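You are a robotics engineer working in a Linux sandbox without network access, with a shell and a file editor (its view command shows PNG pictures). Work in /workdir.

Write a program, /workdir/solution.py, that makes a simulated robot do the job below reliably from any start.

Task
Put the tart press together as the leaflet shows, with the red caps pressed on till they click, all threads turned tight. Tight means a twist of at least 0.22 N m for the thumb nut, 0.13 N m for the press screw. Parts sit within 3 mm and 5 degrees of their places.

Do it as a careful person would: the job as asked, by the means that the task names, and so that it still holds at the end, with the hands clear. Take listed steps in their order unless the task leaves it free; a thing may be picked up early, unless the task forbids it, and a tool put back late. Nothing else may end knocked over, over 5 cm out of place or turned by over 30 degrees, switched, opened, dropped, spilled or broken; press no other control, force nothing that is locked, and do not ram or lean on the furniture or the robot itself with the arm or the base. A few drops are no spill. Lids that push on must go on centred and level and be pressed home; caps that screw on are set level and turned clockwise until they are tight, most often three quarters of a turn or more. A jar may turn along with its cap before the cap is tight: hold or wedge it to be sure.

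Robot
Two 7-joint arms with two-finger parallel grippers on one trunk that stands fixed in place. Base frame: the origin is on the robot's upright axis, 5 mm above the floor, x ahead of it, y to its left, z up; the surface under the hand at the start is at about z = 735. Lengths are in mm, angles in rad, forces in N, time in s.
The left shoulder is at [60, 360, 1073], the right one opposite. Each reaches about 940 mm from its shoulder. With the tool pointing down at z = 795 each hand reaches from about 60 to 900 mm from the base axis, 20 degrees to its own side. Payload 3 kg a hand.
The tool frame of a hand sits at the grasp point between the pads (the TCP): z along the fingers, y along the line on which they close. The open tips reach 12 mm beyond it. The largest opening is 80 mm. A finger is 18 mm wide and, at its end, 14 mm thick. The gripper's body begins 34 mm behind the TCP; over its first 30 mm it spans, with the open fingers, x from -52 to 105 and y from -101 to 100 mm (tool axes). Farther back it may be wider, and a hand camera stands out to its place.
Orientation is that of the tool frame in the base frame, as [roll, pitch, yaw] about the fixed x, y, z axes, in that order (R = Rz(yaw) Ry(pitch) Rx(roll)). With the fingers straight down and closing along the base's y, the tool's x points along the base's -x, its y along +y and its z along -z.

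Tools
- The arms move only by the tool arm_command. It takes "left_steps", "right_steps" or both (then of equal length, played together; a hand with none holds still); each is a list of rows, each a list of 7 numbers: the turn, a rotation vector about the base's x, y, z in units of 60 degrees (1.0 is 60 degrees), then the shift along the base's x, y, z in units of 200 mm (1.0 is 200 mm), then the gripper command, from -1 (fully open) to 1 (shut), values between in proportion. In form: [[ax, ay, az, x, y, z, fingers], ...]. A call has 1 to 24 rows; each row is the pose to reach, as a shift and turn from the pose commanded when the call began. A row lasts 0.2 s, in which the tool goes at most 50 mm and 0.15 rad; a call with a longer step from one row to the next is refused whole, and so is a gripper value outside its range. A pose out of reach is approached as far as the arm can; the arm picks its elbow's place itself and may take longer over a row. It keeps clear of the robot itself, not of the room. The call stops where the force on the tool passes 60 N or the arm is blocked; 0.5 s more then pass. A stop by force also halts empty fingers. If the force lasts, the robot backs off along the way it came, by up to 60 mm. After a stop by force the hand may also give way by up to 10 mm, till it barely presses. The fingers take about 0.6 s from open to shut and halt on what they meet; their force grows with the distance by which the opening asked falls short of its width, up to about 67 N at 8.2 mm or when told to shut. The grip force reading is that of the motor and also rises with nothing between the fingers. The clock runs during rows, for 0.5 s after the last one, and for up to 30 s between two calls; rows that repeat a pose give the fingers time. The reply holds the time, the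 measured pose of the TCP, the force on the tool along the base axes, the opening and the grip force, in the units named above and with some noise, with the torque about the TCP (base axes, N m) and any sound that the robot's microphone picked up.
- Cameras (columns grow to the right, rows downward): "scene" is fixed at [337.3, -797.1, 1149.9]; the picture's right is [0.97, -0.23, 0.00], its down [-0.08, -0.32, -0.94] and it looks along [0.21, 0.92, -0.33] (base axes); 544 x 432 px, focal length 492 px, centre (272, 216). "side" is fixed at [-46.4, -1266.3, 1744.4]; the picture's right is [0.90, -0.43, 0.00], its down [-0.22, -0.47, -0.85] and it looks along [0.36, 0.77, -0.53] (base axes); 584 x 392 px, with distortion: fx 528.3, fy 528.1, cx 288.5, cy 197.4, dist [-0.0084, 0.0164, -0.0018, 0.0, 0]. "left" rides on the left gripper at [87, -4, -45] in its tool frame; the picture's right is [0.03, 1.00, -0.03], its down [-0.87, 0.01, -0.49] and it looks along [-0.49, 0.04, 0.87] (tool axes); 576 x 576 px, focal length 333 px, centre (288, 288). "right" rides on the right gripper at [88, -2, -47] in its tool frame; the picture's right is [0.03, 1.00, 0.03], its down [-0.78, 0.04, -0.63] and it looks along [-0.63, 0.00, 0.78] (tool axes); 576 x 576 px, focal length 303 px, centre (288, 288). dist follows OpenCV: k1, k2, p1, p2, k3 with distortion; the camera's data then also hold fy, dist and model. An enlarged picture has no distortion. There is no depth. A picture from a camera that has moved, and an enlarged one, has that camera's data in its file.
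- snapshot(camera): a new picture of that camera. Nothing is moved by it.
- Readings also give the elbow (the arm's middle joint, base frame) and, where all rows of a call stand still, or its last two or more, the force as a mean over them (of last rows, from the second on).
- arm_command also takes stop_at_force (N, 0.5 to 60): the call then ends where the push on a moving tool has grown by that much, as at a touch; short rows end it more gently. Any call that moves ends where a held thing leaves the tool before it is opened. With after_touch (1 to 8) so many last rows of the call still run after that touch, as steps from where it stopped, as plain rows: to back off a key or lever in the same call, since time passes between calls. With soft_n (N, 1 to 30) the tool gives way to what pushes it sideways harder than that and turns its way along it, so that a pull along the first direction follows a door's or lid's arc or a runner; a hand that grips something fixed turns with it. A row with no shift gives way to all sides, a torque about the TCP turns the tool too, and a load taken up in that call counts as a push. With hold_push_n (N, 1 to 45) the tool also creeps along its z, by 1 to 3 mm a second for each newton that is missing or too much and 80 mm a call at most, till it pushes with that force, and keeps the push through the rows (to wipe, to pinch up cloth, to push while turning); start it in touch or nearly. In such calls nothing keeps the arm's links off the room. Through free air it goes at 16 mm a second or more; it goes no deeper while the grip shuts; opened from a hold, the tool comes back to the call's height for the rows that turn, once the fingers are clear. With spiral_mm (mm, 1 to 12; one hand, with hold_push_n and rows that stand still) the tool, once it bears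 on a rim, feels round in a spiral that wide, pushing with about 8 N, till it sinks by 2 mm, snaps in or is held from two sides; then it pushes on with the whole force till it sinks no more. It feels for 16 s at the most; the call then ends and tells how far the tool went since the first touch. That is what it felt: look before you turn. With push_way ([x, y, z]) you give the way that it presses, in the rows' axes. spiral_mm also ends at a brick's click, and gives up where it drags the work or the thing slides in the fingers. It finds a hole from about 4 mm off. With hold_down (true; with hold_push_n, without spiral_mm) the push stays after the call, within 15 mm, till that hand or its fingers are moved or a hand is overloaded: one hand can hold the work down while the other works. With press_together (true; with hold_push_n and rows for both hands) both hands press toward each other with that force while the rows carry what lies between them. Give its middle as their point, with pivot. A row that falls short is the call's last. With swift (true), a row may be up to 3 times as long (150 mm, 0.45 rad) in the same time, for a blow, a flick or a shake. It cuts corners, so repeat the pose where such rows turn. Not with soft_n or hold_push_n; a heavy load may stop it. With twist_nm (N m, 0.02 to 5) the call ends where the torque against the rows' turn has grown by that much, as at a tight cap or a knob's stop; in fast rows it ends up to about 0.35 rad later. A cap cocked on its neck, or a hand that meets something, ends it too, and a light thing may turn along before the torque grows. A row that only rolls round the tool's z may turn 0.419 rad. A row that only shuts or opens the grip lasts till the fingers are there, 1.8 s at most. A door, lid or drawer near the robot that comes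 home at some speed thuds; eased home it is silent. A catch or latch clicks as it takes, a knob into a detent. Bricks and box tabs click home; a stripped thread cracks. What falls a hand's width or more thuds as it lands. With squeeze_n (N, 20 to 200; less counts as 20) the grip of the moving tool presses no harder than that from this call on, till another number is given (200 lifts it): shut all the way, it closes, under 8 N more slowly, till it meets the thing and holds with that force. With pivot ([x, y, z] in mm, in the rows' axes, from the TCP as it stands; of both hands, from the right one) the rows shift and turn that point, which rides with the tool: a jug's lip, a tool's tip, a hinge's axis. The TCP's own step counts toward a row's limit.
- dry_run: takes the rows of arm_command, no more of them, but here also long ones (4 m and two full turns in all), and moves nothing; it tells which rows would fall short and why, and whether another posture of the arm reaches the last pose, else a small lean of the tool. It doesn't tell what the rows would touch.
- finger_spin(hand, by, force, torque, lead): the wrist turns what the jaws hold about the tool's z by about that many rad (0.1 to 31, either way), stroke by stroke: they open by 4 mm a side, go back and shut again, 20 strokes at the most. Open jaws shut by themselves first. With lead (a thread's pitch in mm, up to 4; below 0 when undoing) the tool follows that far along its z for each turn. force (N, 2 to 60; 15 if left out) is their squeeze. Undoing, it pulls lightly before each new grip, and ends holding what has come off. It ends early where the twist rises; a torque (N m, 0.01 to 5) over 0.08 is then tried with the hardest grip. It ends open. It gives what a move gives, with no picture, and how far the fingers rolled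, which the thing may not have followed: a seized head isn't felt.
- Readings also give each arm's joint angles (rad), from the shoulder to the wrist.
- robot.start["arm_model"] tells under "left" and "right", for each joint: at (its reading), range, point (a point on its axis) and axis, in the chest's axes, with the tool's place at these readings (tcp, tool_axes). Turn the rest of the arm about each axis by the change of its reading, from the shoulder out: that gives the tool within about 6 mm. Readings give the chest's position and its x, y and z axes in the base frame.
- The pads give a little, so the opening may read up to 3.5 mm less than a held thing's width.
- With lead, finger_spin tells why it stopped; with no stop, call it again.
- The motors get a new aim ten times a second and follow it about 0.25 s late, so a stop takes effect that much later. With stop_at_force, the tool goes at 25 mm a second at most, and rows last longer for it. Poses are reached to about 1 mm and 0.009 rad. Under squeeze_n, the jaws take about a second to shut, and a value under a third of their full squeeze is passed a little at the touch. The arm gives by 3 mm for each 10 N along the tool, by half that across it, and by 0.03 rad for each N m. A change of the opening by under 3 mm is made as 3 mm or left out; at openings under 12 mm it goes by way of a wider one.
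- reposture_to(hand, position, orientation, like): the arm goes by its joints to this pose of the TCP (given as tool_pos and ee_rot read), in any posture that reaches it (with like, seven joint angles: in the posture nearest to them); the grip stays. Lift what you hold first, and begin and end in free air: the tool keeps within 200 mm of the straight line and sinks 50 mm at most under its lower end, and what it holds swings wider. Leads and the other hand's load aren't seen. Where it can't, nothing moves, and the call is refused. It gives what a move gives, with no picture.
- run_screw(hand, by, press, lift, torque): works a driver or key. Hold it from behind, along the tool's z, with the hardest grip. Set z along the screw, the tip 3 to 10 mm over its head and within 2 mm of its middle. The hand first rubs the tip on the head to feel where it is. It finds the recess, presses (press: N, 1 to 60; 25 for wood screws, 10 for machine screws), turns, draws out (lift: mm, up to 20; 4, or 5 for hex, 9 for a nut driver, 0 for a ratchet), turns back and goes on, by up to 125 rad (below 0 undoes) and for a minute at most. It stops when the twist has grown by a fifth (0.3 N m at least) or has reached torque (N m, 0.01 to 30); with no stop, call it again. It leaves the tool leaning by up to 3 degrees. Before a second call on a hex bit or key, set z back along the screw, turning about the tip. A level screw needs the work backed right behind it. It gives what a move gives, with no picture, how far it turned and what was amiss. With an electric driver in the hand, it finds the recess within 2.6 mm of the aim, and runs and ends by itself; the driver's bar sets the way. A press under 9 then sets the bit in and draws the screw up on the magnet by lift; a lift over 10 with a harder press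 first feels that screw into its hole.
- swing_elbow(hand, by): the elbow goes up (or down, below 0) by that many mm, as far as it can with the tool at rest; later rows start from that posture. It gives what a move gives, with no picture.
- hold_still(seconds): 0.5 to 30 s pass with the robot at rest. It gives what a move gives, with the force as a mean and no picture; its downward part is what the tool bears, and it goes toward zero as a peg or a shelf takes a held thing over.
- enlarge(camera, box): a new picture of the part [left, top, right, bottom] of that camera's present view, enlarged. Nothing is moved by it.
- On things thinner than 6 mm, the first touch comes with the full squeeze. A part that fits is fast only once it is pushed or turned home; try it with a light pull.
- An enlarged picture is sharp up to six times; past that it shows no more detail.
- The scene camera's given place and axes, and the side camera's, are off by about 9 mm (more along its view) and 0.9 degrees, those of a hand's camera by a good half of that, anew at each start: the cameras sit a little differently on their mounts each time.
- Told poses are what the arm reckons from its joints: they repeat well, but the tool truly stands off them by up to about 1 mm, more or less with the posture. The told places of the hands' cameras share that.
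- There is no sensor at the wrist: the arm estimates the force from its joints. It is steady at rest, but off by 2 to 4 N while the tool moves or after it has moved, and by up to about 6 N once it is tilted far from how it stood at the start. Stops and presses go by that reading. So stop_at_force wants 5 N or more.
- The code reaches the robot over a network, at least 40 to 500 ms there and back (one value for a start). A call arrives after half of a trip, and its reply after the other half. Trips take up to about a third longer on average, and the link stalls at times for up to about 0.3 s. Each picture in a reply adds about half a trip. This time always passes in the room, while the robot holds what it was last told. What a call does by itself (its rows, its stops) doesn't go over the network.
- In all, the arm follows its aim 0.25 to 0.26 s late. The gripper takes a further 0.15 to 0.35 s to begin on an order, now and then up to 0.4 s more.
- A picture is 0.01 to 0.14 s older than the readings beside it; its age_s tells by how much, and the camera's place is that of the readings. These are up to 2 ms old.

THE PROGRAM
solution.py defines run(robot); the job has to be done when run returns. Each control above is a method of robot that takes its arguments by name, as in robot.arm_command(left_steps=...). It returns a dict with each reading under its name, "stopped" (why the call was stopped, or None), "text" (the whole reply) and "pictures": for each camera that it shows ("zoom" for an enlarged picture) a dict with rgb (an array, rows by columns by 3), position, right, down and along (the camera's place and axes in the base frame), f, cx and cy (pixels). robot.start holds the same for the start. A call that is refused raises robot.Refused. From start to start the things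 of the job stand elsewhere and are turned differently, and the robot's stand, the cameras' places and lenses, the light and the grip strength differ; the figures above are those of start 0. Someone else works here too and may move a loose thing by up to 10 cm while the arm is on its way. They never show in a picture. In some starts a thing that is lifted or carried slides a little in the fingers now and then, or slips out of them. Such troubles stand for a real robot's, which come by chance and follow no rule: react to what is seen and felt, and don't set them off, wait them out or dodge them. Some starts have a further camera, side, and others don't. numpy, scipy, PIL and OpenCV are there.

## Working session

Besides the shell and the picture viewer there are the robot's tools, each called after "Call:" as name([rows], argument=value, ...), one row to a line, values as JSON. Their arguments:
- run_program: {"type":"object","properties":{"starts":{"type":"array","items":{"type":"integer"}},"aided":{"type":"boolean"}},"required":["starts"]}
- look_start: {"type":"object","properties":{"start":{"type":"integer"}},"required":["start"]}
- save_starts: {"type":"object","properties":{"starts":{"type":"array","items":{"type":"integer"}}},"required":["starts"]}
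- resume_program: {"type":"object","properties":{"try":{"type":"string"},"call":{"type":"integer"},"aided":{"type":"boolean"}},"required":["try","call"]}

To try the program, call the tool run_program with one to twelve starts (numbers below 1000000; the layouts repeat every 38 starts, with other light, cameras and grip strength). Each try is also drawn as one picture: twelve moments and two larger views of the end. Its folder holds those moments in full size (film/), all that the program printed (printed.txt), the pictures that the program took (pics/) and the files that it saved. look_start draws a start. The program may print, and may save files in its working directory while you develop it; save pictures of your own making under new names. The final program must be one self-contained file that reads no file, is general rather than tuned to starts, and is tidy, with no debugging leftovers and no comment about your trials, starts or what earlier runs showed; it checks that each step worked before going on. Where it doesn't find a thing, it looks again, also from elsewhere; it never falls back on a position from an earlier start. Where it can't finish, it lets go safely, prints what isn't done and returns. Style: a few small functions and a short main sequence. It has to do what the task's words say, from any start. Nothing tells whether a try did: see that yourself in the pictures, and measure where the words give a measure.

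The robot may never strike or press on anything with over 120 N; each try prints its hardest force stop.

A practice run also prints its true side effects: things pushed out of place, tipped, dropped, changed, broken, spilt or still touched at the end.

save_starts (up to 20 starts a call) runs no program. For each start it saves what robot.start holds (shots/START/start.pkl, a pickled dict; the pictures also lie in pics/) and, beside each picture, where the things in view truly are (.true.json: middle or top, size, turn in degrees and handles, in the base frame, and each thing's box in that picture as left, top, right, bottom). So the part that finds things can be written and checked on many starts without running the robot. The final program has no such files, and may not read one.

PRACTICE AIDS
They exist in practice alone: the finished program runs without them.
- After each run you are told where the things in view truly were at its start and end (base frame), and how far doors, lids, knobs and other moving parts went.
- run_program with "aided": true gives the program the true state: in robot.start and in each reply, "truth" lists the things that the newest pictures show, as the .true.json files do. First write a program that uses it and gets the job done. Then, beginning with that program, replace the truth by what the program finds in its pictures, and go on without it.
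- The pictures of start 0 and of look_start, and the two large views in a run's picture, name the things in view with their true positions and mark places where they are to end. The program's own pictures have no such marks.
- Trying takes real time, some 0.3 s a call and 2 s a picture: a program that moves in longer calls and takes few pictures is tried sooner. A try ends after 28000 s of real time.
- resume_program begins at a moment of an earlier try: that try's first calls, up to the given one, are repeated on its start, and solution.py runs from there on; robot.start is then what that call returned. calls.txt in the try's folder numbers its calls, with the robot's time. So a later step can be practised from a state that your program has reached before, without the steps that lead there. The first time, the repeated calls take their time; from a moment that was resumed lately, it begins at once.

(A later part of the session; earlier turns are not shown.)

```bash
cd /workdir; cat dev/src/k_work.py
```

```text
# ---------------------------------------------------------------- looking at a part

def sight_loose(scene, view, part):
    """The part on the table as the view shows it, near the place where it is thought to be."""
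    others, lies = scene.around(part), bool(part.shape.boxes) or abs(part.pose[2, 2]) < 0.97
    swings = np.array((0, -3, 3, -6, 6) if lies else (0,)) / norm(part.cloud - part.middle, axis=1).max()
    guesses = [best_shift(part.put(frame(part.middle, (0, 0, swing)) @ frame(-part.middle) @ part.pose @ yawed(roll)),
                          [view], level_shifts(8, 1), 1, others) for swing, roll in product(swings, part.shape.rolls)]
    seen = best(refine(guess, [view], (3, 3, 0.5, 0, 0, 0.05 * lies), (1.5, 1, 0.6), others)
                for guess in sorted(guesses, key=lambda guess: -guess.score)[:4])
    note('  loose', part.name, seen.at - part.at, seen.score); show(view, seen)  # dev
    if seen.score < 0.3:
        raise Trouble(f"the {part.name} is not where it was")
    return seen


def sight_held(view, held):
    """The part in the hand's frame, as the view shows it: where it was, or where it has slid to."""
    def refined(thing):
        return refine(thing, [view], (1, 0.3, 1, 0.003, 0.03, 0.003), (2, 1.2, 0.7), axes=view.hand)

    slides = grid(spread(-9, 9, 1), [0], spread(-4, 12, 1)).reshape(-1, 3) @ view.hand[:3, :3].T
    kept = refined(held.put(view.hand @ held.pose))
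    slid = best(refined(best_shift(held.put(view.hand @ pitched(lean) @ held.pose), [view], slides)) for lean in (-0.15, 0, 0.15))
    seen = slid if slid.score > kept.score + 0.1 else kept
    note('  held', held.name, (inv(view.hand) @ seen.pose)[:3, 3] - held.at, turn_of(inv(view.hand) @ seen.pose @ inv(held.pose)) * 1000, kept.score, slid.score, 'SLID' * (seen is slid)); show(view, seen)  # dev
    if seen.score < 0.22:
        raise Trouble(f"the {held.name} is not between the fingers")
    return seen.put(inv(view.hand) @ seen.pose)


def sight_seated(scene, job):
    """The part that was set in last, as it is now, in the frame of its seat."""
    kind = KINDS[job.part.name]
    travel(scene, job.arm, rise(60 + kind.proud) @ job.leave, opening=job.width + SLACK, hold=2)
    view, (*others, part) = job.arm.look().mask_hand(), scene.press
    scene.sight_base(view)
    seat = scene.seat_for(job)
    part.pose[:3, 3] = seat[:3, 3]
    heights = spread(-3, (kind.entry - kind.level) * scene.scale, 1)[:, None] * (0, 0, 1)
    seen = best(refine(best_shift(part.put(part.pose @ yawed(roll)), [view], heights, 1, others),
                       [view], (0.5, 0.5, 3, 0.02, 0.02, 0.01), (2, 1.2, 0.7), others) for roll in part.shape.rolls)
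    note('  seated', part.name, (inv(seat) @ seen.pose)[:3, 3], seen.pose[:2, 2] * 1000, seen.score); show(view, seen)  # dev
    scene.placed[-1] = seen.put(inv(scene.base.pose) @ seen.pose)
    if seen.score < 0.3 or bare_die(seen, [view], others):
        scene.placed, scene.pending = scene.placed[:-1], None
        raise Trouble(f"the {part.name} is not in its place")
    return seen.put(inv(seat) @ seen.pose)


def views_round(scene, place):
    """Close views of a place, from as many of four sides as one arm can get to."""
    poses = np.array([downward(place + (0, 0, height), yaw) @ frame((x, y, 0)) for yaw, height, y, x in
                      product(np.arange(4) * np.pi / 2, (110, 170, 230), (0, -60, 60), (0, -50, 50, 100))])
    possible = {arm: costs(scene, arm, poses, 80, scene.obstacles()).reshape(4, -1) < 1.7 for arm in scene.arms}
    arm = max(possible, key=lambda arm: (possible[arm].any(1).sum(), possible[arm].sum()))
    for side, good in zip(np.split(poses, 4), possible[arm]):
        if good.any():
            travel(scene, arm, side[good][0], opening=80, hold=2)
            yield arm.look().mask_hand()


def inspect(scene, guess):
    """Look closely for a loose part where it is thought to be, and list it if it is there."""
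    views = list(views_round(scene, guess.middle))
    seen = closer_fit(Thing(guess.name, scene.shapes[guess.name], guess.pose), views, scene.floor(guess.middle), scene.around(guess))
    note('inspected', guess.name, guess.score, seen.middle - (0, 0, scene.table), np.degrees(np.arccos(seen.pose[2, 2].clip(-1, 1))), seen.score, 'UPSET' * scene.is_upset(seen))  # dev
    if (views and seen.score - 0.3 * colour_miss(seen, views, KINDS[seen.name].colour) > 0.3
            and not scene.sunk(seen) and not bare_die(seen, views, scene.press)):
        scene.loose.append(seen)
    return seen in scene.loose


def look_again(scene, shift):
    """Survey the table anew: strike off the parts that are gone, and seek those that are missing."""
    for arm in scene.arms:
        travel(scene, arm, arm.rest)
    views = [view.mask_hand() for arm in scene.arms for view in survey(arm, shift)]
    for view, image in zip(views, [] if shift else scene.first_images):
        view.compare(image)
    edges = EdgeMap(views, scene.table, *WORK_AREA)
    scene.loose = [part for part in scene.loose
                   if refine(part, nearest_views(views, part.cloud), (2, 2, 0, 0, 0, 0), (3, 1.5, 1)).score > 0.25]
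    for name in sorted(scene.missing(), key=lambda name: not SHAPES[name].boxes):
        any(inspect(scene, guess) for guess in scene.guesses(edges, name))
    scene.read_clutter(edges)


def seek(scene, name):
    """Look the table over again; also from elsewhere, till all parts of that name are found."""
    for shift in (0, 25, -25):
        look_again(scene, shift)
        if name not in scene.missing():
            return
    raise Trouble(f"a {name} is nowhere to be seen")


# ---------------------------------------------------------------- handling loose parts

def approach(scene, job):
    """Look at the part from above and lower the open hand to it. Returns the part as seen."""
    arm, part = job.arm, job.part
    travel(scene, arm, rise(70) @ job.take, opening=job.width + SLACK, hold=2)
    seen = sight_loose(scene, arm.look().mask_hand(), part)
    turn = np.angle(np.vdot(*(complex(*thing.pose[:2, 2 * (not part.shape.boxes)]) for thing in (part, seen))) + 1e-3)
    pose = frame(seen.at, (0, 0, turn)) @ frame(-part.at) @ job.take
    arm.go(rise(25) @ pose)
    if arm.land(pose, 8, 5) and (arm.pose - pose)[2, 3] > 1.5:
        raise Trouble(f"something is in the way of the {part.name}")
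    return seen


def take_hold(scene, job):
    """Grip the part. Returns it in the hand's frame."""
    arm, seen = job.arm, approach(scene, job)
    held = sight_held(arm.look().mask_hand(), seen.put(inv(arm.pose) @ seen.pose))
    arm.grip(KINDS[held.name].squeeze)
    note('  gripped', arm.opening - job.width, arm.force)  # dev
    if abs(arm.opening + 1 - job.width) > 4:
        raise Trouble(f"the fingers missed the {held.name}")
    return held


def pick(scene, job):
    job.arm.load = take_hold(scene, job)
    job.arm.go(rise(40) @ job.arm.aim, step=20)
    scene.loose.remove(job.part)


def let_go(job):
    job.arm.open(job.width + SLACK)
    job.arm.go(rise(60) @ job.arm.aim, step=20, hold=2)


def hand_for(place, held, near):
    """The hand's pose, near the given one, that brings the held part to the place."""
    turn = turn_of(inv(place) @ near @ held.pose)[2]
    return place @ yawed(np.pi * round(turn / np.pi) if held.shape.boxes else turn) @ inv(held.pose)


def leave_loose(scene, job, place):
    let_go(job)
    if not inspect(scene, job.part.put(place)):
        raise Trouble(f"the {job.part.name} is not where it was to be left")


def set_down(scene, job, place, hand):
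    """Put the held part down at the place, with the hand at about that pose."""
    arm = job.arm
    travel(scene, arm, rise(50) @ hand, hold=2)
    with suppress(Trouble):
        arm.load = sight_held(arm.look().mask_hand(), arm.load)
    hand = hand_for(place, arm.load, hand)
    arm.go(rise(20) @ hand)
    if arm.land(rise(-4) @ hand) and (arm.pose - hand)[2, 3] > 12:
        raise Trouble(f"there is no room for the {job.part.name}")
    note('  set down', (arm.pose - hand)[:3, 3])  # dev
    leave_loose(scene, job, place)


def relocate(scene, job):
    pick(scene, job)
    set_down(scene, job, job.place, job.leave)


def pass_over(scene, giver, bar):
    """Let the other hand take the bar, which is held from below."""
    taker, width = scene.other(giver), scene.width(bar)
    hand = min(passing_grips(scene, bar), key=lambda pose: pose[2, 3])
    taker.swing(hand @ rise(-100))
    taker.go(hand @ rise(-30), step=15, opening=width + 2 * SLACK, hold=2)
    taker.land(hand)
    taker.grip(KINDS[bar.name].squeeze)
    note('  passed', (inv(hand) @ taker.pose)[:3, 3], taker.opening - width, taker.force)  # dev
    free = giver if abs(taker.opening + 1 - width) < 4 else taker
    free.open(width + 2 * SLACK)
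    free.go(free.aim @ rise(-100), step=20)
    free.swing(free.rest)
    if free is taker:
        raise Trouble(f"the other hand missed the {bar.name}")
    taker.load = bar.put(inv(taker.pose) @ bar.pose)


def turn_over(scene, job):
    """Hold a bar on end between the arms; the other hand takes it from the far side and puts it down."""
    giver, taker, shape = job.arm, scene.other(job.arm), scene.shapes[job.part.name]
    pick(scene, job)
    travel(scene, giver, frame((560, 0, scene.table + 380), (0, 0, giver.sign * np.pi / 2)) @ pitched(-1.55), hold=2)
    held = giver.pose @ sight_held(giver.look().mask_hand(), giver.load).pose
    bar = Thing(job.part.name, shape, held @ rise(job.part.shape.height) @ pitched(np.pi))
    pass_over(scene, giver, bar)
    places, later = roomy_places(scene, bar, 0)
    hands = places @ inv(taker.load.pose)
    n = np.argmin(later + costs(scene, taker, hands, scene.width(bar), scene.obstacles()))
    job.arm, job.part, job.width, job.take = taker, bar.put(places[n]), scene.width(bar), hands[n]
    set_down(scene, job, places[n], hands[n])


def slide(scene, job):
    """Drag or push a bar over the table."""
    arm = job.arm
    if job.action == "drag":
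        take_hold(scene, job)
    else:
        approach(scene, job)
        arm.move(frame(RUN_UP * unit((job.leave - job.take)[:3, 3])) @ arm.aim, step=3)
    arm.move(job.leave @ inv(job.take) @ arm.aim, step=5, stop_at_force=20)
    note('  slid', (arm.pose - job.leave)[:3, 3], arm.force)  # dev
    scene.loose.remove(job.part)
    leave_loose(scene, job, job.place)


# ---------------------------------------------------------------- building the press

NUDGES = np.vstack([np.zeros((2, 3)), circle(0, 1, 0, 6)[0], circle(0, 2, 0, 10)[0]])
PRESSES = (35, 45, 52)  # N
TORQUE_MARGIN = 0.3     # N m; the arm only estimates its torque


def hover(scene, job):
    """Bring the held part over its seat. Returns the pose of the hand with the part at home."""
    arm, kind = job.arm, KINDS[job.part.name]
    over = rise((kind.entry - kind.level) * scene.scale + 3)
    travel(scene, arm, rise(22) @ over @ hand_for(scene.seat_for(job), arm.load, job.leave), hold=3)
    view = arm.look().mask_hand()
    arm.load = sight_held(view, arm.load)
    if not job.part.shape.boxes:
        scene.sight_base(view, [arm.load.put(view.hand @ arm.load.pose)])
    home = hand_for(scene.seat_for(job), arm.load, job.leave)
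    arm.go(over @ home, step=15, hold=3)
    return home


def start_thread(arm, axis):
    """Turn the held part into its thread under a light push. Returns whether it then withstands a light pull."""
    start = rise(-2) @ arm.aim
    arm.move(*(axis @ yawed(-turn) @ inv(axis) @ start for turn in spread(0, FIRST_TURN, 0.1)))
    turned = arm.pose
    arm.feel(rise(9) @ arm.aim, 7, 1.5)
    holds = (arm.pose - turned)[2, 3] < 4
    note('  thread', (turned - start)[2, 3] - 2, (arm.pose - turned)[2, 3], arm.force)  # dev
    return holds


def insert(scene, job, home, nudges):
    """Lower the held part into its place by touch; where it meets a rim, try beside. Returns whether it went in."""
    arm, kind, fall = job.arm, KINDS[job.part.name], drop(scene, job.part.name)
    inside = max(fall, kind.proud * scene.scale) + 3.5
    for nudge in nudges:
        goal, height = frame(nudge * kind.play) @ home, (arm.aim - home)[2, 3]
        arm.move(rise(height) @ goal)
        while arm.feel(rise(fall or -4) @ goal) and inside < (arm.pose - home)[2, 3] < height - 6:
            height = (arm.pose - home)[2, 3]
        note('  down', job.part.name, nudge[:2], (arm.pose - home)[:3, 3] - (0, 0, fall), arm.force)  # dev
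        if (arm.pose - home)[2, 3] < inside and (not kind.lead or start_thread(arm, goal @ arm.load.pose)):
            return True
        arm.move(rise(3) @ arm.aim)
    return False


def mount(scene, job):
    arm = job.arm
    if job.part.shape.boxes:        # a bar in the hand hides the base
        travel(scene, arm, rise(100) @ job.leave, hold=3)
        scene.sight_base(arm.look().mask_hand())
    pick(scene, job)
    arm.clicked, held = False, arm.load
    try:
        if not any(insert(scene, job, hover(scene, job), nudges) for nudges in (NUDGES[:2], NUDGES)):
            raise Trouble(f"the {held.name} does not go in")
    except Slip:                    # over its seat, it may have slid in all the same
        if norm((arm.pose - job.leave)[:2, 3]) > 30:
            raise
    scene.placed.append(held.put(inv(scene.base.pose) @ hand_for(scene.seat_for(job), held, arm.pose) @ held.pose))
    scene.pending = scene.mounted[held.name] = job
    let_go(job)


def straighten(scene, job):
    """Close the fingers on a bar that is set in, where it ought to be: that brings its holes round the posts."""
    travel(scene, job.arm, rise(60) @ job.leave, opening=job.width + SLACK, hold=2)
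    scene.sight_base(job.arm.look().mask_hand())
    job.arm.land(scene.seat_for(job) @ inv(job.place) @ job.leave)
    job.arm.grip(KINDS[job.part.name].squeeze)
    let_go(job)


def press_home(scene, job):
    """Press on the part with the fingertips: astride its post and leaning clear of it, if it is on one."""
    arm, top, points = job.arm, rise(job.part.shape.height), scene.obstacles()
    lean, opening = (0.72, 16) if KINDS[job.part.name].seats == POSTS else (0, 0)
    ways = np.array([tips_on(top @ turn, lean) for turn in ROUND])
    high = points[points[:, 2] > (scene.seat_for(job) @ top)[2, 3] + 10]
    way = ways[costs(scene, arm, scene.seat_for(job) @ ways, opening, high).argmin()]
    travel(scene, arm, rise(65) @ scene.seat_for(job) @ way, opening=2 * opening, hold=4)
    scene.sight_base(arm.look().mask_hand())
    home = scene.seat_for(job) @ way
    arm.go(rise(14) @ home, step=15)
    arm.move(opening=opening, hold=3)
    arm.feel(home)
    height = np.inf
    for force in PRESSES:
        arm.feel(rise(-28) @ arm.aim, force, 1.3)
        before, height = height, (arm.pose - home)[2, 3]
        note('  pressed', job.part.name, force, (arm.pose - home)[:3, 3], arm.force)  # dev
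        if arm.clicked or job.part.name != "cap" and (height < 1 or before - 0.4 < height < 2.5):
            break
        arm.move(rise(2) @ arm.aim)
    arm.go(rise(65) @ home, step=15, opening=60, hold=3)


def tighten(scene, job, height):
    """Turn the part down from that height over its seat, till it has twice withstood the torque."""
    arm, kind, points = job.arm, KINDS[job.part.name], scene.obstacles()
    ways = scene.seat_for(job) @ np.array(ROUND) @ grip_on(scene, job.part.name, 0)
    far = points[norm(points[:, :2] - ways[0, :2, 3], axis=1) > 40]
    home = ways[swept(costs(scene, arm, ways, job.width, far), np.pi).argmin()]
    lead, torque = kind.lead * scene.scale, kind.tight + TORQUE_MARGIN
    travel(scene, arm, rise(height + 30) @ home, opening=job.width + 2 * SLACK)
    stopped, proofs = False, 0
    for _ in range(30):
        arm.go(rise(height) @ home, step=15)
        rolled, stopped = arm.spin(3 if stopped or lead > 4 else 12, lead, torque)
        note('  spin', height, rolled, stopped, (arm.pose - home)[:3, 3], arm.torque)  # dev
        height = max(height - lead * rolled / 2 / np.pi, 0)
        arm.open(job.width + 2 * SLACK)
        arm.go(rise(height) @ home @ yawed(np.pi / 2))
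        if stopped or height < 2:
            proofs += arm.twist(torque, job.width)
            note('  twist', proofs, turn_of(inv(home) @ arm.pose)[2] - np.pi / 2, arm.torque, arm.force, str(DEV['last']['stopped'])[:50])  # dev
            arm.open(job.width + 2 * SLACK)
            if proofs == 2:
                return arm.go(rise(60) @ arm.aim, hold=2)
    raise Trouble(f"the {job.part.name} does not get tight")


def is_home(part):
    return norm(part.at) < 2.5 and part.pose[2, 2] > np.cos(np.radians(4))


def settle(scene, job):
    """Press or turn home the part that was set in last, and see that it is there."""
    kind, part = KINDS[job.part.name], sight_seated(scene, job)
    if kind.proud and part.at[2] < kind.proud + 6:
        if kind.lead:
            tighten(scene, job, part.at[2])
        else:
            if part.name == "bush" and part.at[2] > kind.proud + 1:
                straighten(scene, scene.mounted["ram bar"])
            press_home(scene, job)
        part = sight_seated(scene, job)
        if not (job.arm.clicked if part.name == "cap" else is_home(part)):
            raise Trouble(f"the {part.name} is not home")
    elif not is_home(part):         # to be taken out and set in anew
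        scene.pending, part = None, scene.press[-1]
        scene.placed.pop()
        inspect(scene, part)
    scene.pending = None


ACTIONS = {"mount": mount, "move": relocate, "turn": turn_over, "drag": slide, "push": slide}


def withdraw(scene, job):
    """After a trouble: put back what is still in the hand; or else let go, and see where the part is."""
    arm, listed = job.arm, job.part in scene.loose
    scene.loose = [part for part in scene.loose if part is not job.part]
    if arm.load:
        with suppress(Trouble):
            return set_down(scene, job, job.part.pose, job.take)
    arm.open(max(arm.opening, job.width + SLACK))
    if listed:
        inspect(scene, job.part)


def attempt(action, scene, job):
    try:
        action(scene, job)
    except Trouble as trouble:
        note('  TROUBLE', trouble)  # dev
        if not isinstance(trouble, Slip):
            scene.snags += [job.take, job.leave]
        withdraw(scene, job)
        raise


def add_parts(scene, name):
    """Add the parts of that name to the press, one job at a time."""
    troubles = 0
    for _ in range(40):
        keep(scene, name)  # dev
        try:
            if not scene.pending:
                job = next_job(scene, name)
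                note(job.action, job.part.name, job.arm.side, job.cost, job.part.at, job.take[:3, 0], job.leave[:3, 3], job.leave[:3, 0])  # dev
                attempt(ACTIONS[job.action], scene, job)
            if scene.pending:
                attempt(settle, scene, scene.pending)
            if not scene.free_seats(name):
                return
        except Trouble as trouble:
            troubles += 1
            if troubles > 12:
                raise
            print(f"Looking again: {trouble}.")
            seek(scene, name)
    raise Trouble(f"the {name} could not be brought into its place")


def run(robot):
    todo, scene = list(KINDS), None
    try:
        scene = Scene([Arm(robot, "left"), Arm(robot, "right")])
        todo = [name for name in todo if scene.free_seats(name) or scene.pending and scene.pending.part.name == name]  # dev
        while todo:
            add_parts(scene, todo[0])
            todo.pop(0)
        print("The tart press is put together.")
    except Trouble as trouble:
        print(f"Stopped: {trouble}. Not done: {', '.join(todo)}.")
    for arm in scene.arms if scene else ():
        with suppress(Trouble):
            travel(scene, arm, arm.rest)
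```

```bash
cd /workdir; cat dev/src/i_scene.py dev/src/j_plan.py
```

```text
# ---------------------------------------------------------------- what is where

class Scene:
    """The table, the press so far, the loose parts and what else stands about."""

    def __init__(self, arms):
        self.arms, self.loose, self.placed, self.clutter = arms, [], [], []
        self.pending = None         # the job whose part may be in its place, but is not yet known to be home
        self.mounted = {}           # by name, the job that set such a part in last
        self.snags = []             # poses of the hand at which a job went wrong
        views, bases = [], []
        for arm in arms:
            arm.swing(arm.rest)
        for arm in arms:
            views += survey(arm)
            bases.append(calibrate(arm, views[-len(SURVEY):]))
            arm.swing(arm.rest)
        *at, yaw, self.scale = np.mean(bases, 0)
        self.shapes = {name: shape.scaled(self.scale) for name, shape in SHAPES.items()}
        self.base = Thing("base", self.shapes["base"], frame(at, (0, 0, yaw)))
        self.table = at[2] - PLATE * self.scale
        self.first_images = [view.image for view in views]
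        edges = EdgeMap(views, self.table, *WORK_AREA)
        self.wall, self.leaflet = find_wall(views, self.table), find_leaflet(edges, self.scale)
        self.read_table(edges)

    def read_table(self, edges):
        """Find the parts that stand upright, the wooden block, the parts that lie, and the rest."""
        taken = self.taken([self.base], 3)
        self.loose = pick_out([part for name in list(KINDS)[:-1] for part in self.standing(edges, name)
                               if part.score > 0.6 and taken(part.cloud).mean() < 0.4], self.missing())
        known = [self.base, *self.loose]
        known += find_block(edges, self.scale, self.taken(known, 12))
        taken = self.taken(known, 5)
        self.loose += pick_out([part for name in set(self.missing()) if not self.shapes[name].boxes for part in
                                find_resting(edges, name, self.shapes[name], edges.cells(0)[::3, ::3], known, taken, 6)
                                if part.score > 1.4 and taken(part.cloud).mean() < 0.4], self.missing())
        self.read_clutter(edges)

    def read_clutter(self, edges):
        known = [self.base, *self.loose]
        self.clutter = find_block(edges, self.scale, self.taken(known, 12))
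        self.clutter += find_dishes(edges, self.taken(known + self.clutter, 12))
        note('loose', len(self.loose), [(t.name[:3], int(t.at[0]), int(t.at[1]), t.score) for t in (self.clutter[:1] + self.loose[::-1])])  # dev

    def missing(self):
        wanted = Counter(name for name in KINDS for _ in self.free_seats(name))
        return list((wanted - Counter(part.name for part in self.loose)).elements())

    def standing(self, edges, name, foot=0):
        return find_standing(edges, name, self.shapes[name], KINDS[name].rim * self.scale, KINDS[name].colour, 8, foot)

    def guesses(self, edges, name):
        """The likeliest places of a part that has gone astray, which may also lie on the base or a bar."""
        known = [part for part in self.press if part.name == name]
        known += [part for part in self.loose if not part.shape.boxes or KINDS[part.name].colour == KINDS[name].colour]
        taken = self.taken(known + self.clutter, 4, -20)
        if self.shapes[name].boxes:
            found = [part for foot in (0, 10, 20) for part in self.standing(edges, name, foot)]
        else:
            found = [*self.standing(edges, name),
                     *find_resting(edges, name, self.shapes[name], self.floor(edges.cells(0)[::3, ::3]), known, taken, 12)]
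        return pick_out([part for part in found if taken(part.cloud).mean() < 0.4], [name] * 4)

    def floor(self, points):
        """The points, brought to the height of the table, or of the base or bar that is there."""
        heights = np.full(points.shape[:-1], self.table)
        for thing in self.press + self.loose:
            for _, corner in thing.shape.boxes:
                over = (abs(apply(inv(thing.pose), points)) < corner)[..., :2].all(-1)
                heights = np.maximum(heights, over * (thing.at[2] + corner[2]))
        return np.concatenate([points[..., :2], heights[..., None]], -1)

    def sunk(self, part):
        """Whether the part would be inside the table, the base or a bar, and so cannot be there."""
        return np.mean((self.floor(part.cloud) - part.cloud)[:, 2] > 3) > 0.2

    def taken(self, things, margin, border=0):
        """A test for places that lie on these things, or by the leaflet or the wall."""
        def test(points):
            card = apply(inv(self.leaflet.pose), points)
            return ((tree.query(points[..., :2], distance_upper_bound=margin)[0] < margin)
                    | (card[..., 0] > -margin) & (abs(card[..., 1]) < self.leaflet.shape.radius + margin)
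                    | (apply(inv(self.wall), points)[..., 1] > -25 - margin - border))

        tree = cKDTree(clouds(things)[:, :2])
        return test

    @property
    def press(self):
        return [self.base] + [part.put(self.base.pose @ part.pose) for part in self.placed]

    def obstacles(self, but=None):
        return clouds(thing for thing in [self.leaflet, *self.clutter, *self.press, *self.loose] if thing is not but)

    def around(self, part):
        return [thing for thing in self.press + self.loose if thing is not part and cdist(thing.cloud, part.cloud).min() < 80]

    def other(self, arm):
        return self.arms[1 - self.arms.index(arm)]

    def width(self, part):
        return 2 * part.shape.radius if part.shape.boxes else KINDS[part.name].width * self.scale

    def is_upset(self, bar):
        return bar.shape is not self.shapes[bar.name]

    def seat(self, name, x):
        return self.base.pose @ frame(np.array([x, 0, KINDS[name].level]) * self.scale)

    def seat_for(self, job):
        name = job.part.name
        return min((self.seat(name, x) for x in KINDS[name].seats), key=lambda seat: norm(seat - job.place))

    def free_seats(self, name):
        return [x for x in KINDS[name].seats
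                if not any(part.name == name and abs(part.at[0] - x) < 20 for part in self.placed)]

    def sight_base(self, view, others=()):
        """Take the base's place from this view, as the arm reckons it in its present posture."""
        seen = refine(self.base, [view], (1, 1, 1, 0, 0, 0.005), (2, 1.2, 0.7), [*self.press[1:], *others])
        note('  base', seen.at - self.base.at, turn_of(seen.pose @ inv(self.base.pose))[2] * 1000, seen.score)  # dev
        if seen.score > 0.3:
            self.base = seen


# ---------------------------------------------------------------- planning

LEANS = (0, 0.2, -0.2, 0.35, -0.35, 0.5, -0.5, 0.65, -0.65)
ROUND = [yawed(angle) for angle in np.radians(range(0, 360, 5))]
STEEP = 0.45        # cosine of the hand's greatest tilt
SLACK = 9           # by so much the jaws are wider than a part as they come and go
RUN_UP = 5          # so far from a bar the fingers come down to push it
FIRST_TURN = 0.8    # by so much a part is turned into its thread before it is let go


@dataclass
class Job:
    """An arm takes hold of a part with its hand at one pose, and lets go with it at another."""
    action: str
    cost: float
    arm: Arm
    part: Thing
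    width: float
    take: np.ndarray
    leave: np.ndarray
    place: np.ndarray       # the part's pose at the end


def cheapest(jobs):
    return min((job for job in jobs if job.cost < np.inf), key=lambda job: job.cost, default=None)


def hand_gap(pose, opening, points):
    """How far a hand stays from the points; below zero where it runs into them."""
    boxes, near = hand_boxes(opening), apply(inv(pose), points)
    near = near[(abs(near - (25, 0, -120)) < (125, 135, 165)).all(1)][:, None]
    gaps = np.maximum(boxes[:, 0] - near, near - boxes[:, 1])
    return (norm(np.maximum(gaps, 0), axis=2) + np.minimum(gaps.max(2), 0)).min(initial=30)


def tips_height(pose, opening):
    return (pose @ rise(12))[2, 3] - abs(pose[2, :2]) @ (9, opening / 2 + 15)


def room(scene, pose, balls, opening, points):
    """How far a hand and its arm stay from the points, and, but for the fingers, from table and wall."""
    corners, high = apply(pose, HAND_CORNERS), points[points[:, 2] > balls[:, 2].min() - 90]
    return min(hand_gap(pose, opening, points), cdist(balls, high).min(initial=92) - 62,
               corners[:, 2].min() - scene.table, -apply(inv(scene.wall), corners)[:, 1].max(),
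               balls[:, 2].min() - scene.table - 70, -apply(inv(scene.wall), balls)[:, 1].max() - 70)


def costs(scene, arm, poses, width, points):
    """How awkward it is to come down to each of the hand poses; infinite where it cannot be done."""
    poses, found = np.array(poses), np.full(len(poses), np.inf)
    points = points[cKDTree(poses[:, :2, 3]).query(points[:, :2])[0] < 400]
    joints, strains = arm.links.solve(poses)
    strains = np.max([strains, arm.links.solve(rise(120) @ poses)[1], 1 + STEEP + poses[:, 2, 2],
                      (400 - norm((poses - scene.other(arm).rest)[:, :2, 3], axis=1)) / 150], 0)
    for n, (pose, balls, strain) in enumerate(zip(poses, arm.links.balls(joints), strains)):
        if strain < 1 and (gap := room(scene, pose, balls, width + SLACK, points)) > 1.5:
            found[n] = strain ** 2 + 12 / min(gap, 15) + 0.05 * pose[0, 0] + 3 * (1 + pose[2, 2])
    return found + sum(3 * (norm((poses - snag) / (1, 1, 1, 30), axis=(1, 2)) < 1) for snag in scene.snags)


def swept(costs, angle):
    """The costs of turning clockwise by that angle, given those of poses that go ROUND."""
    rounds = costs.reshape(-1, len(ROUND))
    return np.max([np.roll(rounds, n, 1) for n in range(int(angle / 2 / np.pi * len(ROUND)) + 1)], 0).ravel()


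def grip_on(scene, name, lean, offset=0):
    """The hand's pose in the frame of a part that it grips; a lean above zero raises the camera."""
    height = max(KINDS[name].tips * scene.scale + 5, 5 * np.cos(lean) + 9 * abs(np.sin(lean)) + 1)
    return frame((offset, 0, height), (0, lean, 0)) @ rise(7) @ DOWN


def tips_on(place, lean):
    """The hand's pose with its fingertips resting on the place."""
    return place @ pitched(lean) @ frame((-8 * np.sign(lean), 0, 12)) @ DOWN


def turns(part, count):
    """The turns about its axis that leave a part the same, and its y axis level."""
    up = part.pose[2, :3]
    if part.shape.boxes or abs(up[2]) > 0.97:
        return [yawed(angle) for angle in np.linspace(0, 2 * np.pi, 2 if part.shape.boxes else count, False)]
    return [yawed(np.arctan2(up[1], up[0]) + half) for half in (0, np.pi)]


def takes_on(scene, part, count, leans=None, offsets=(0,)):
    """Hand poses for gripping the part, from so many sides; at its usual lean unless others are given."""
    return [part.pose @ turn @ grip_on(scene, part.name, lean, offset) for turn, lean, offset in
            product(turns(part, count), leans or [KINDS[part.name].lean], offsets)]


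def any_grips(scene, part):
    """All poses of the hand on the part in the first of its turns, in lists by the part's width there."""
    shifts = product(range(-30, 31, 15) if part.shape.boxes else (0, -3, 3), (0, 3.5, 7) if part.name == "plunger" else (0,))
    yield scene.width(part), [yawed(half) @ rise(z) @ grip_on(scene, part.name, lean, x) for half, (x, z), lean in
                                   product((0, np.pi), shifts, spread(-np.pi, np.pi, 0.079))]
    if abs(part.pose[2, 2]) < 0.5:      # it lies, so its end faces can be gripped
        radius, top = part.shape.turned[0][1][-1]
        out, bottom = np.multiply((14, 57), scene.scale) if part.name == "screw" else (max(radius - 10, 0), 0)
        rim = frame((out, 0, (bottom + top) / 2), (0, np.pi / 2, 0))
        yield top - bottom, [rim @ yawed(side) @ pitched(lean) @ rise(7) @ DOWN
                             for side, lean in product((-np.pi / 2, np.pi / 2), LEANS)]


def usable_grips(part, width, grips, poses):
    """Those grips, raised as needed, at which only the pads touch the part, and nothing the floor in any of its poses."""
    poses = [rise(-part.put(pose).cloud[:, 2].min()) @ pose for pose in poses]
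    for grip in grips:
        for pose in poses:
            grip = inv(pose) @ rise(max(1.7 - tips_height(pose @ grip, width + SLACK), 0)) @ pose @ grip
        if all(hand[2, 2] < -STEEP and apply(hand, HAND_CORNERS)[:, 2].min() > 2 for hand in poses @ grip):
            x, y, z = apply(inv(grip), part.shape.cloud).T
            pinched = y * (abs(x) < 8) * (abs(z - 3) < 8.5)
            if np.ptp(pinched) > width - 4 and hand_gap(grip, width + 3, part.shape.cloud) > 0:
                yield grip


def drop(scene, name):
    """How far a part slides down its post by itself, since the post's top would meet the palm."""
    kind = KINDS[name]
    return max((POST_TOP - kind.level - kind.tips) * scene.scale - 42, 0) * (kind.seats == POSTS)


def mounting_jobs(scene, part):
    """The ways to bring the part straight to a free seat."""
    name, width, points = part.name, scene.width(part), scene.obstacles(part)
    seats = [rise(drop(scene, name)) @ scene.seat(name, x) for x in scene.free_seats(name)]
    takes = takes_on(scene, part, len(ROUND))
    leaves = [pose for seat in seats for pose in takes_on(scene, part.put(seat), len(ROUND))]
    high = points[points[:, 2] > seats[0][2, 3] + KINDS[name].tips * scene.scale + 1]
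    for arm in scene.arms:
        first = costs(scene, arm, takes, width, points)
        second = costs(scene, arm, leaves, width, high)
        if KINDS[name].lead:
            second = swept(second, FIRST_TURN)
        yield Job("mount", first.min() + second.min() + norm(arm.pose[:3, 3] - part.at) / 1000,
                  arm, part, width, takes[first.argmin()], leaves[second.argmin()],
                  seats[second.argmin() * len(seats) // len(leaves)])


def passing_grips(scene, bar):
    """A grip on each half of a bar, which leave room for each other."""
    return takes_on(scene, bar, 2, [0], [-50])


def turning_jobs(scene, bar):
    """The ways to take up a bar that lies on its back, or to push over one that stands on its edge."""
    width, points = scene.width(bar), scene.obstacles(bar)
    if width > bar.shape.height:
        for arm, take in product(scene.arms, passing_grips(scene, bar)):
            yield Job("turn", costs(scene, arm, [take], width, points).max(), arm, bar, width, take, take, bar.pose)
    else:
        for arm, sign, side in product(scene.arms, (-1, 1), (-np.pi / 2, np.pi / 2)):
            *ends, place = (bar.pose @ frame((0, sign * y, 0)) for y in (-23, 8, 25))
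            hands = ends @ rise(20) @ yawed(side) @ grip_on(scene, bar.name, 0)
            cost = costs(scene, arm, hands, 0, points).max() + 50 / gaps_at(scene, bar, [place])[0].clip(1, 50)
            yield Job("push", cost, arm, bar, 0, *hands, place)


def gaps_at(scene, part, places):
    """How far the part would stay from all else at each of the places, as seen from above."""
    tree = cKDTree(scene.obstacles(part)[:, :2])
    return np.array([tree.query(apply(place, part.shape.cloud[::3])[:, :2])[0].min() for place in places])


def handiness(scene, part, places, **how):
    """What it would cost each arm to take the part from each of the places."""
    takes = [take for place in places for take in takes_on(scene, part.put(place), 4, **how)]
    return np.array([costs(scene, arm, takes, scene.width(part), scene.obstacles(part)).reshape(len(places), -1).min(1)
                     for arm in scene.arms])


def shifting_jobs(scene, action, part, width, grips, paths, later):
    """The jobs that lead the part along one of these paths of poses; later is what it costs to go on from there."""
    points, sides = scene.obstacles(part), turns(part, 36)
    takes = np.array([[part.pose @ side @ grip for side in sides[:len(sides) // 2]] for grip in grips])
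    levers = norm((takes @ rise(7))[..., :2, 3] - part.middle[:2], axis=2)
    for arm in scene.arms:
        first = costs(scene, arm, takes.reshape(-1, 4, 4), width, points).reshape(levers.shape) + np.sqrt(levers) / 4
        merit = first.min(1) + 5 * (paths[0, -1] @ grips)[:, 2, 2]
        for n in merit.argsort()[:min(8, np.isfinite(merit).sum())]:
            hands = paths @ grips[n]
            if action == "push":        # the hand does not swing with the bar
                hands[..., :3, :3] = takes[n, 0, :3, :3]
            second = costs(scene, arm, hands.reshape(-1, 4, 4), width, points).reshape(len(paths), -1).max(1) + later
            yield Job(action, first[n].min() + second.min(), arm, part, width,
                      takes[n, first[n].argmin()], hands[second.argmin(), -1], paths[second.argmin(), -1])


def roomy_places(scene, part, tilt):
    """Poses on the table for the part at that tilt, and what it costs to go on from each."""
    cloud = apply(pitched(-tilt), part.shape.cloud)
    rest = frame((-cloud[:, 0].mean(), 0, scene.table - cloud[:, 2].min()), (0, -tilt, 0))
    places = np.array([frame((x, y, 0), (0, 0, turn)) @ rest for x, y, turn in
                       product(range(380, 741, 40), range(-400, 401, 40), np.arange(8) * np.pi / 4)])
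    gaps = gaps_at(scene, part, places)
    remote = norm(places[:, :2, 3] - (480, 0), axis=1) / 200 + 100 / gaps.clip(1, 80)
    chosen = [n for n in remote.argsort() if gaps[n] > 20 and norm(places[n, :3, 3] - part.at) > 60][:200]
    leans = [tilt - 0.42] if tilt > 0.5 and part.name != "screw" else None      # as needed to stand it up
    return places[chosen], remote[chosen] + handiness(scene, part, places[chosen], leans=leans).clip(0, 8).sum(0)


def moving_jobs(scene, part):
    """The ways to carry the part to a roomy place, and turn it toward its usual pose as far as the hand can go."""
    now, usual = np.arccos(part.pose[2, 2].clip(-1, 1)), 1.27 * (part.name == "screw")
    tipping = [tilt for tilt in (0.15, 0.3, 0.42, 1.2, 1.57, 1.7, 1.8, 1.9) if usual < tilt < now - 0.5]
    for tilt in [usual, *tipping, *[now] * bool(tipping)]:
        jobs = []
        for width, grips in any_grips(scene, part):
            if grips := list(usable_grips(part, width, grips, [part.pose @ turns(part, 1)[0], pitched(-tilt)])):
                places, later = roomy_places(scene, part, tilt)
                jobs += shifting_jobs(scene, "move", part, width, grips, places[:, None], later)
        if cheapest(jobs):
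            break
    return jobs


def sliding_jobs(scene, action, bar, width, takes, slides):
    """The jobs that bring a bar to a handier place by one of these slides, each a shift and a turn."""
    paths = np.array([[frame(shift * share) @ bar.pose @ yawed(turn * share) for share in np.linspace(0, 1, 9)]
                      for shift, turn in [(np.zeros(3), 0), *slides]])
    gaps = gaps_at(scene, bar, paths.reshape(-1, 4, 4)).reshape(len(paths), -1)
    free = gaps.min(1) >= min(gaps[0, 0] - 1, 6)
    ends = paths[free, -1]
    later = np.minimum(handiness(scene, bar, ends), 8 + handiness(scene, bar, ends, offsets=(-110, 110))).min(0).clip(0, 20)
    later += 30 / gaps[free, -1].clip(5, 25) + norm(ends[:, :3, 3] - bar.at, axis=1) / 100
    if chosen := [n for n in later.argsort()[:12] if later[n] < later[0] - 1]:
        yield from shifting_jobs(scene, action, bar, width, inv(bar.pose) @ takes, paths[free][chosen, ::2], later[chosen])


def dragging_jobs(scene, bar):
    """The ways to drag a bar over the table by any stretch of it."""
    skew = np.arctan(np.tan(turn_of(scene.base.pose @ inv(bar.pose))[2])).clip(-0.4, 0.4)
    takes = takes_on(scene, bar, 2, LEANS, spread(-117, 117, 10) * scene.scale)
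    return sliding_jobs(scene, "drag", bar, scene.width(bar), takes, product(level_shifts(90, 15), (0, skew)))


def pushing_jobs(scene, bar):
    """The ways to push a bar: at an end, at the middle of a side, or near the end of a side, which swings it round."""
    for (axis, width, end), sign in product([(0, 0, 0), (1, 60, 0), (1, 0, -1), (1, 0, 1)], (-1, 1)):
        way, takes = sign * bar.pose[:3, axis], []
        for side, skew, lean in product((-np.pi / 2, np.pi / 2), spread(-0.45, 0.45, 0.15) if end else (0,), LEANS):
            finger = 11 * np.cos(skew) + 19 * abs(np.sin(skew)) if axis else 19
            start = frame(-way * (bar.shape.boxes[0][1, axis] + finger + RUN_UP) + end * 112 * bar.pose[:3, 0])
            takes.append(start @ bar.pose @ yawed(side + skew) @ grip_on(scene, bar.name, lean))
        slides = [(way * far, sign * end * far / 55) for far in (range(5, 31, 5) if end else range(15, 200, 15))]
        yield from sliding_jobs(scene, "push", bar, width, takes, slides)


def next_job(scene, name):
    """Mount a part of that name if one is at hand; else bring it to hand; else clear what hems it in."""
    fallen = [part for part in scene.loose if overlap(part, scene.base) > 0.5]
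    parts = fallen or [part for part in scene.loose if part.name == name]
    if not parts:
        raise Trouble(f"no {name} is to be seen")
    if job := cheapest(job for part in parts if part.name == name
                       for job in (turning_jobs if scene.is_upset(part) else mounting_jobs)(scene, part)):
        return job
    gaps = {part: min(cdist(part.cloud, wanted.cloud).min() for wanted in parts) for part in scene.loose}
    for part in sorted((part for part in gaps if gaps[part] < 100), key=gaps.get):
        kinds = (moving_jobs, dragging_jobs, pushing_jobs) if part.shape.boxes else (moving_jobs,)
        if job := cheapest(job for jobs in kinds for job in jobs(scene, part)):
            return job
    raise Trouble(f"the {name} is out of the hands' reach")


def travel(scene, arm, goal, **options):
    """Go up, across and down to the goal, as low as leaves room. The other arm goes to rest first."""
    other = scene.other(arm)
    if goal is not arm.rest and norm(other.pose - other.rest) > 10:
        travel(scene, other, other.rest)
    points, start = scene.obstacles(), arm.aim
    tree = cKDTree(points)
    for height in scene.table + np.arange(80, 360, 30):
        up, over = (rise(max(height - pose[2, 3], 0)) @ pose for pose in (start, goal))
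        joints = np.linspace(*arm.links.solve([up, over])[0], 30)
        path = arm.links.forward(joints)[0]
        if all(room(scene, pose, balls, 80, points) > 20
               and (not arm.load or tree.query(apply(pose, arm.load.cloud[::3]))[0].min() > 20)
               for pose, balls in zip(path, arm.links.balls(joints))):
            break
    note('  travel', height - scene.table)  # dev
    if arm.links.solve([over])[1][0] > 2:
        raise Trouble(f"the {arm.side} arm has no clear way")
    arm.go(up)
    try:
        arm.swing(over)
    except Refusal:         # too wide a sweep for one move
        note('  in legs')  # dev
        for pose in [*path[7:-3:7], over]:
            arm.swing(pose)
    arm.go(goal, **options)
```

```bash
cd /workdir; n=$(grep -n "keep bridge" runs/039_start14/notes.txt | head -1 | cut -d: -f1); tail -n +$n runs/039_start14/notes.txt | grep -v travel | cut -c1-150 | head -90
```

```text
556 == keep bridge sim 894.80 real 803.41
556 push bridge left 7.09 [708.31 8.03 747.25] [0.97 0.12 -0.20] [706.76 7.84 761.80] [0.97 0.12 -0.20]
560   loose bridge [-0.42 -0.99 0.02] 0.86
564   slid [4.24 -0.04 -0.10] [-1.90 -0.50 0.70]
582    sides (1105.80 694.00 -104.39)
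582 inspected bridge 0.00 [736.06 11.00 7.45] 0.00 0.83 
582 == keep bridge sim 968.50 real 904.41
582 mount bridge left 2.26 [736.06 11.00 747.53] [-0.12 0.99 -0.00] [596.62 16.18 880.98] [0.11 0.99 -0.00]
586   base [-0.21 -0.55 0.99] 3.29 0.67
590   loose bridge [0.63 -0.79 -0.24] 0.87
593   held bridge [-0.91 0.01 -0.39] [-0.22 1.04 0.84] 0.84 0.84 
594   gripped 0.00 [0.00 1.30 0.60]
596    * arm_command {'heard': 'thud', 'stopped in row 2 (left hand)': 'the held thing left the tool; the commanded pose is now the measured one'}
596    move left [0.13 -0.37 -0.65] [-1.59 -0.00 0.78] [0.20 1.00 0.00]
596   TROUBLE the bridge slipped out of the fingers
664    sides (1105.54 726.28 -93.21)
664 inspected bridge 1.29 [723.36 7.92 7.38] 0.00 0.83 
664 loose 4 ((blo 595 -327 0.56) (bri 723 7 0.83) (scr 374 -257 1.93) (nut 666 -254 1.30) (nut 464 285 1.36))
664 == keep bridge sim 1112.90 real 1030.97
664 push bridge left 5.89 [723.36 7.92 747.46] [0.99 0.17 -0.00] [705.68 4.87 761.45] [0.99 0.17 -0.00]
668   loose bridge [-0.12 -0.22 0.23] 0.85
672   slid [5.22 -0.17 0.15] [-0.70 0.30 0.80]
690    sides (1090.40 713.14 -98.25)
690 inspected bridge 0.00 [736.28 10.01 7.32] 0.00 0.82 
690 == keep bridge sim 1184.50 real 1120.42
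690 mount bridge left 2.24 [736.28 10.01 747.40] [-0.17 0.99 -0.00] [596.41 15.64 881.96] [0.11 0.99 -0.00]
694   base [0.15 0.16 0.30] 0.64 0.67
698   loose bridge [0.47 -0.82 -0.20] 0.88
701   held bridge [-0.73 0.13 -0.35] [-0.23 0.32 -0.43] 0.84 0.84 
702   gripped 0.00 [-0.20 1.30 -0.30]
704    * arm_command {'heard': 'thud', 'stopped in row 2 (left hand)': 'the held thing left the tool; the commanded pose is now the measured one'}
704    move left [-0.18 0.53 -1.15] [1.59 0.00 1.53] [-0.60 1.00 0.30]
704   TROUBLE the bridge slipped out of the fingers
772    sides (1108.27 694.27 -93.41)
772 inspected bridge 1.33 [744.70 14.13 7.35] 0.00 0.83 
772 loose 4 ((blo 596 -327 0.55) (bri 744 14 0.83) (scr 374 -257 1.93) (nut 666 -254 1.30) (nut 464 285 1.36))
772 == keep bridge sim 1324.30 real 1235.30
772 mount bridge left 2.12 [744.70 14.13 747.43] [-0.18 0.98 -0.00] [596.56 15.80 882.27] [0.11 0.99 -0.00]
776   base [-0.12 -0.03 0.10] -0.60 0.67
780   loose bridge [-1.43 5.74 -0.01] 0.26
780   TROUBLE the bridge is not where it was
797    sides (-9.96 76.79 -149.47)
797 inspected bridge 0.83 [740.27 34.75 7.50] 0.00 0.35 UPSET
845 loose 4 ((blo 595 -327 0.57) (bri 740 34 0.35) (scr 374 -257 1.93) (nut 666 -254 1.30) (nut 464 285 1.36))
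845 == keep bridge sim 1472.20 real 1337.26
845 turn bridge right 1.20 [740.27 34.75 749.71] [0.18 -0.98 -0.00] [749.07 -14.47 763.70] [0.18 -0.98 -0.00]
852   loose bridge [0.10 0.63 -0.12] 0.28
852   TROUBLE the bridge is not where it was
872    sides (-70.92 59.51 -187.19)
872 inspected bridge 0.35 [740.18 34.25 4.87] 0.76 0.35 UPSET
920 loose 4 ((blo 595 -327 0.57) (bri 740 34 0.35) (scr 374 -257 1.93) (nut 666 -254 1.30) (nut 464 285 1.36))
920 == keep bridge sim 1605.20 real 1436.63
920 turn bridge right 7.31 [740.18 34.18 747.07] [0.18 -0.98 0.01] [749.10 -14.83 761.71] [0.18 -0.98 0.01]
927   loose bridge [-0.96 6.06 -0.11] 0.31
930   held bridge [-0.44 0.04 -0.00] [0.04 2.87 -0.00] 0.43 0.46 
931   gripped 0.00 [0.40 -0.10 2.40]
934   in legs
940   held bridge [-6.70 -0.05 10.35] [-0.04 145.68 -0.37] 0.19 0.33 SLID
941   posture [0.02 0.15 0.06 2.27 1.51 1.39 -2.42] ([[ 0.12  0.15 -0.05  2.28  1.52  1.4  -2.42]] [0.00])
944   passed [0.02 -0.08 0.04] -33.90 [-0.60 0.20 0.10]
947   TROUBLE the other hand missed the bridge
949   in legs
955   held bridge [0.07 -0.02 -0.06] [0.02 2.34 -0.30] 0.23 0.30 
958   set down [0.53 0.65 3.01]
979    sides (-72.67 68.58 -194.44)
979 inspected bridge 0.00 [741.13 28.94 7.36] 0.00 0.34 UPSET
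1027 loose 4 ((blo 595 -327 0.56) (bri 741 28 0.34) (scr 374 -257 1.93) (nut 666 -254 1.30) (nut 464 285 1.36))
1027 == keep bridge sim 1788.20 real 1606.43
1027 turn bridge left 6.28 [741.13 28.94 749.56] [-0.18 0.98 0.00] [732.23 78.14 763.56] [-0.18 0.98 0.00]
1034   loose bridge [0.23 0.52 -0.16] 0.26
1034   TROUBLE the bridge is not where it was
1051    sides (17.42 93.63 -189.17)
1051 inspected bridge 0.34 [741.62 27.81 7.44] 0.00 0.35 UPSET
1099 loose 4 ((blo 595 -327 0.57) (bri 741 27 0.35) (scr 374 -257 1.93) (nut 666 -254 1.30) (nut 464 285 1.36))
1099 == keep bridge sim 1912.60 real 1701.88
1099 turn bridge left 10.83 [741.62 27.81 749.65] [-0.17 0.98 0.00] [732.88 77.04 763.64] [-0.17 0.98 0.00]
1106   loose bridge [-0.88 7.12 -0.14] 0.28
1106   TROUBLE the bridge is not where it was
1123    sides (-97.04 45.05 -152.53)
1123 inspected bridge 0.35 [741.30 26.76 5.05] 0.85 0.35 UPSET
1171 loose 4 ((blo 595 -327 0.58) (bri 741 26 0.35) (scr 374 -257 1.93) (nut 666 -254 1.30) (nut 464 285 1.36))
1171 == keep bridge sim 2039.60 real 1796.01
1171 turn bridge right 13.55 [741.28 26.69 747.26] [0.18 -0.98 0.01] [750.28 -22.30 761.90] [0.18 -0.98 0.01]
1178   loose bridge [-0.02 1.13 -0.12] 0.28
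1178   TROUBLE the bridge is not where it was
1198    sides (-36.87 64.74 -166.55)
1198 inspected bridge 0.35 [741.09 27.82 7.64] 0.00 0.34 UPSET
1246 loose 4 ((blo 595 -327 0.58) (bri 741 27 0.34) (scr 374 -257 1.93) (nut 666 -254 1.30) (nut 464 285 1.36))
1246 == keep bridge sim 2169.70 real 1894.13
1246 turn bridge left 18.61 [741.09 27.82 749.85] [-0.18 0.98 0.00] [732.08 77.00 763.84] [-0.18 0.98 0.00]
```

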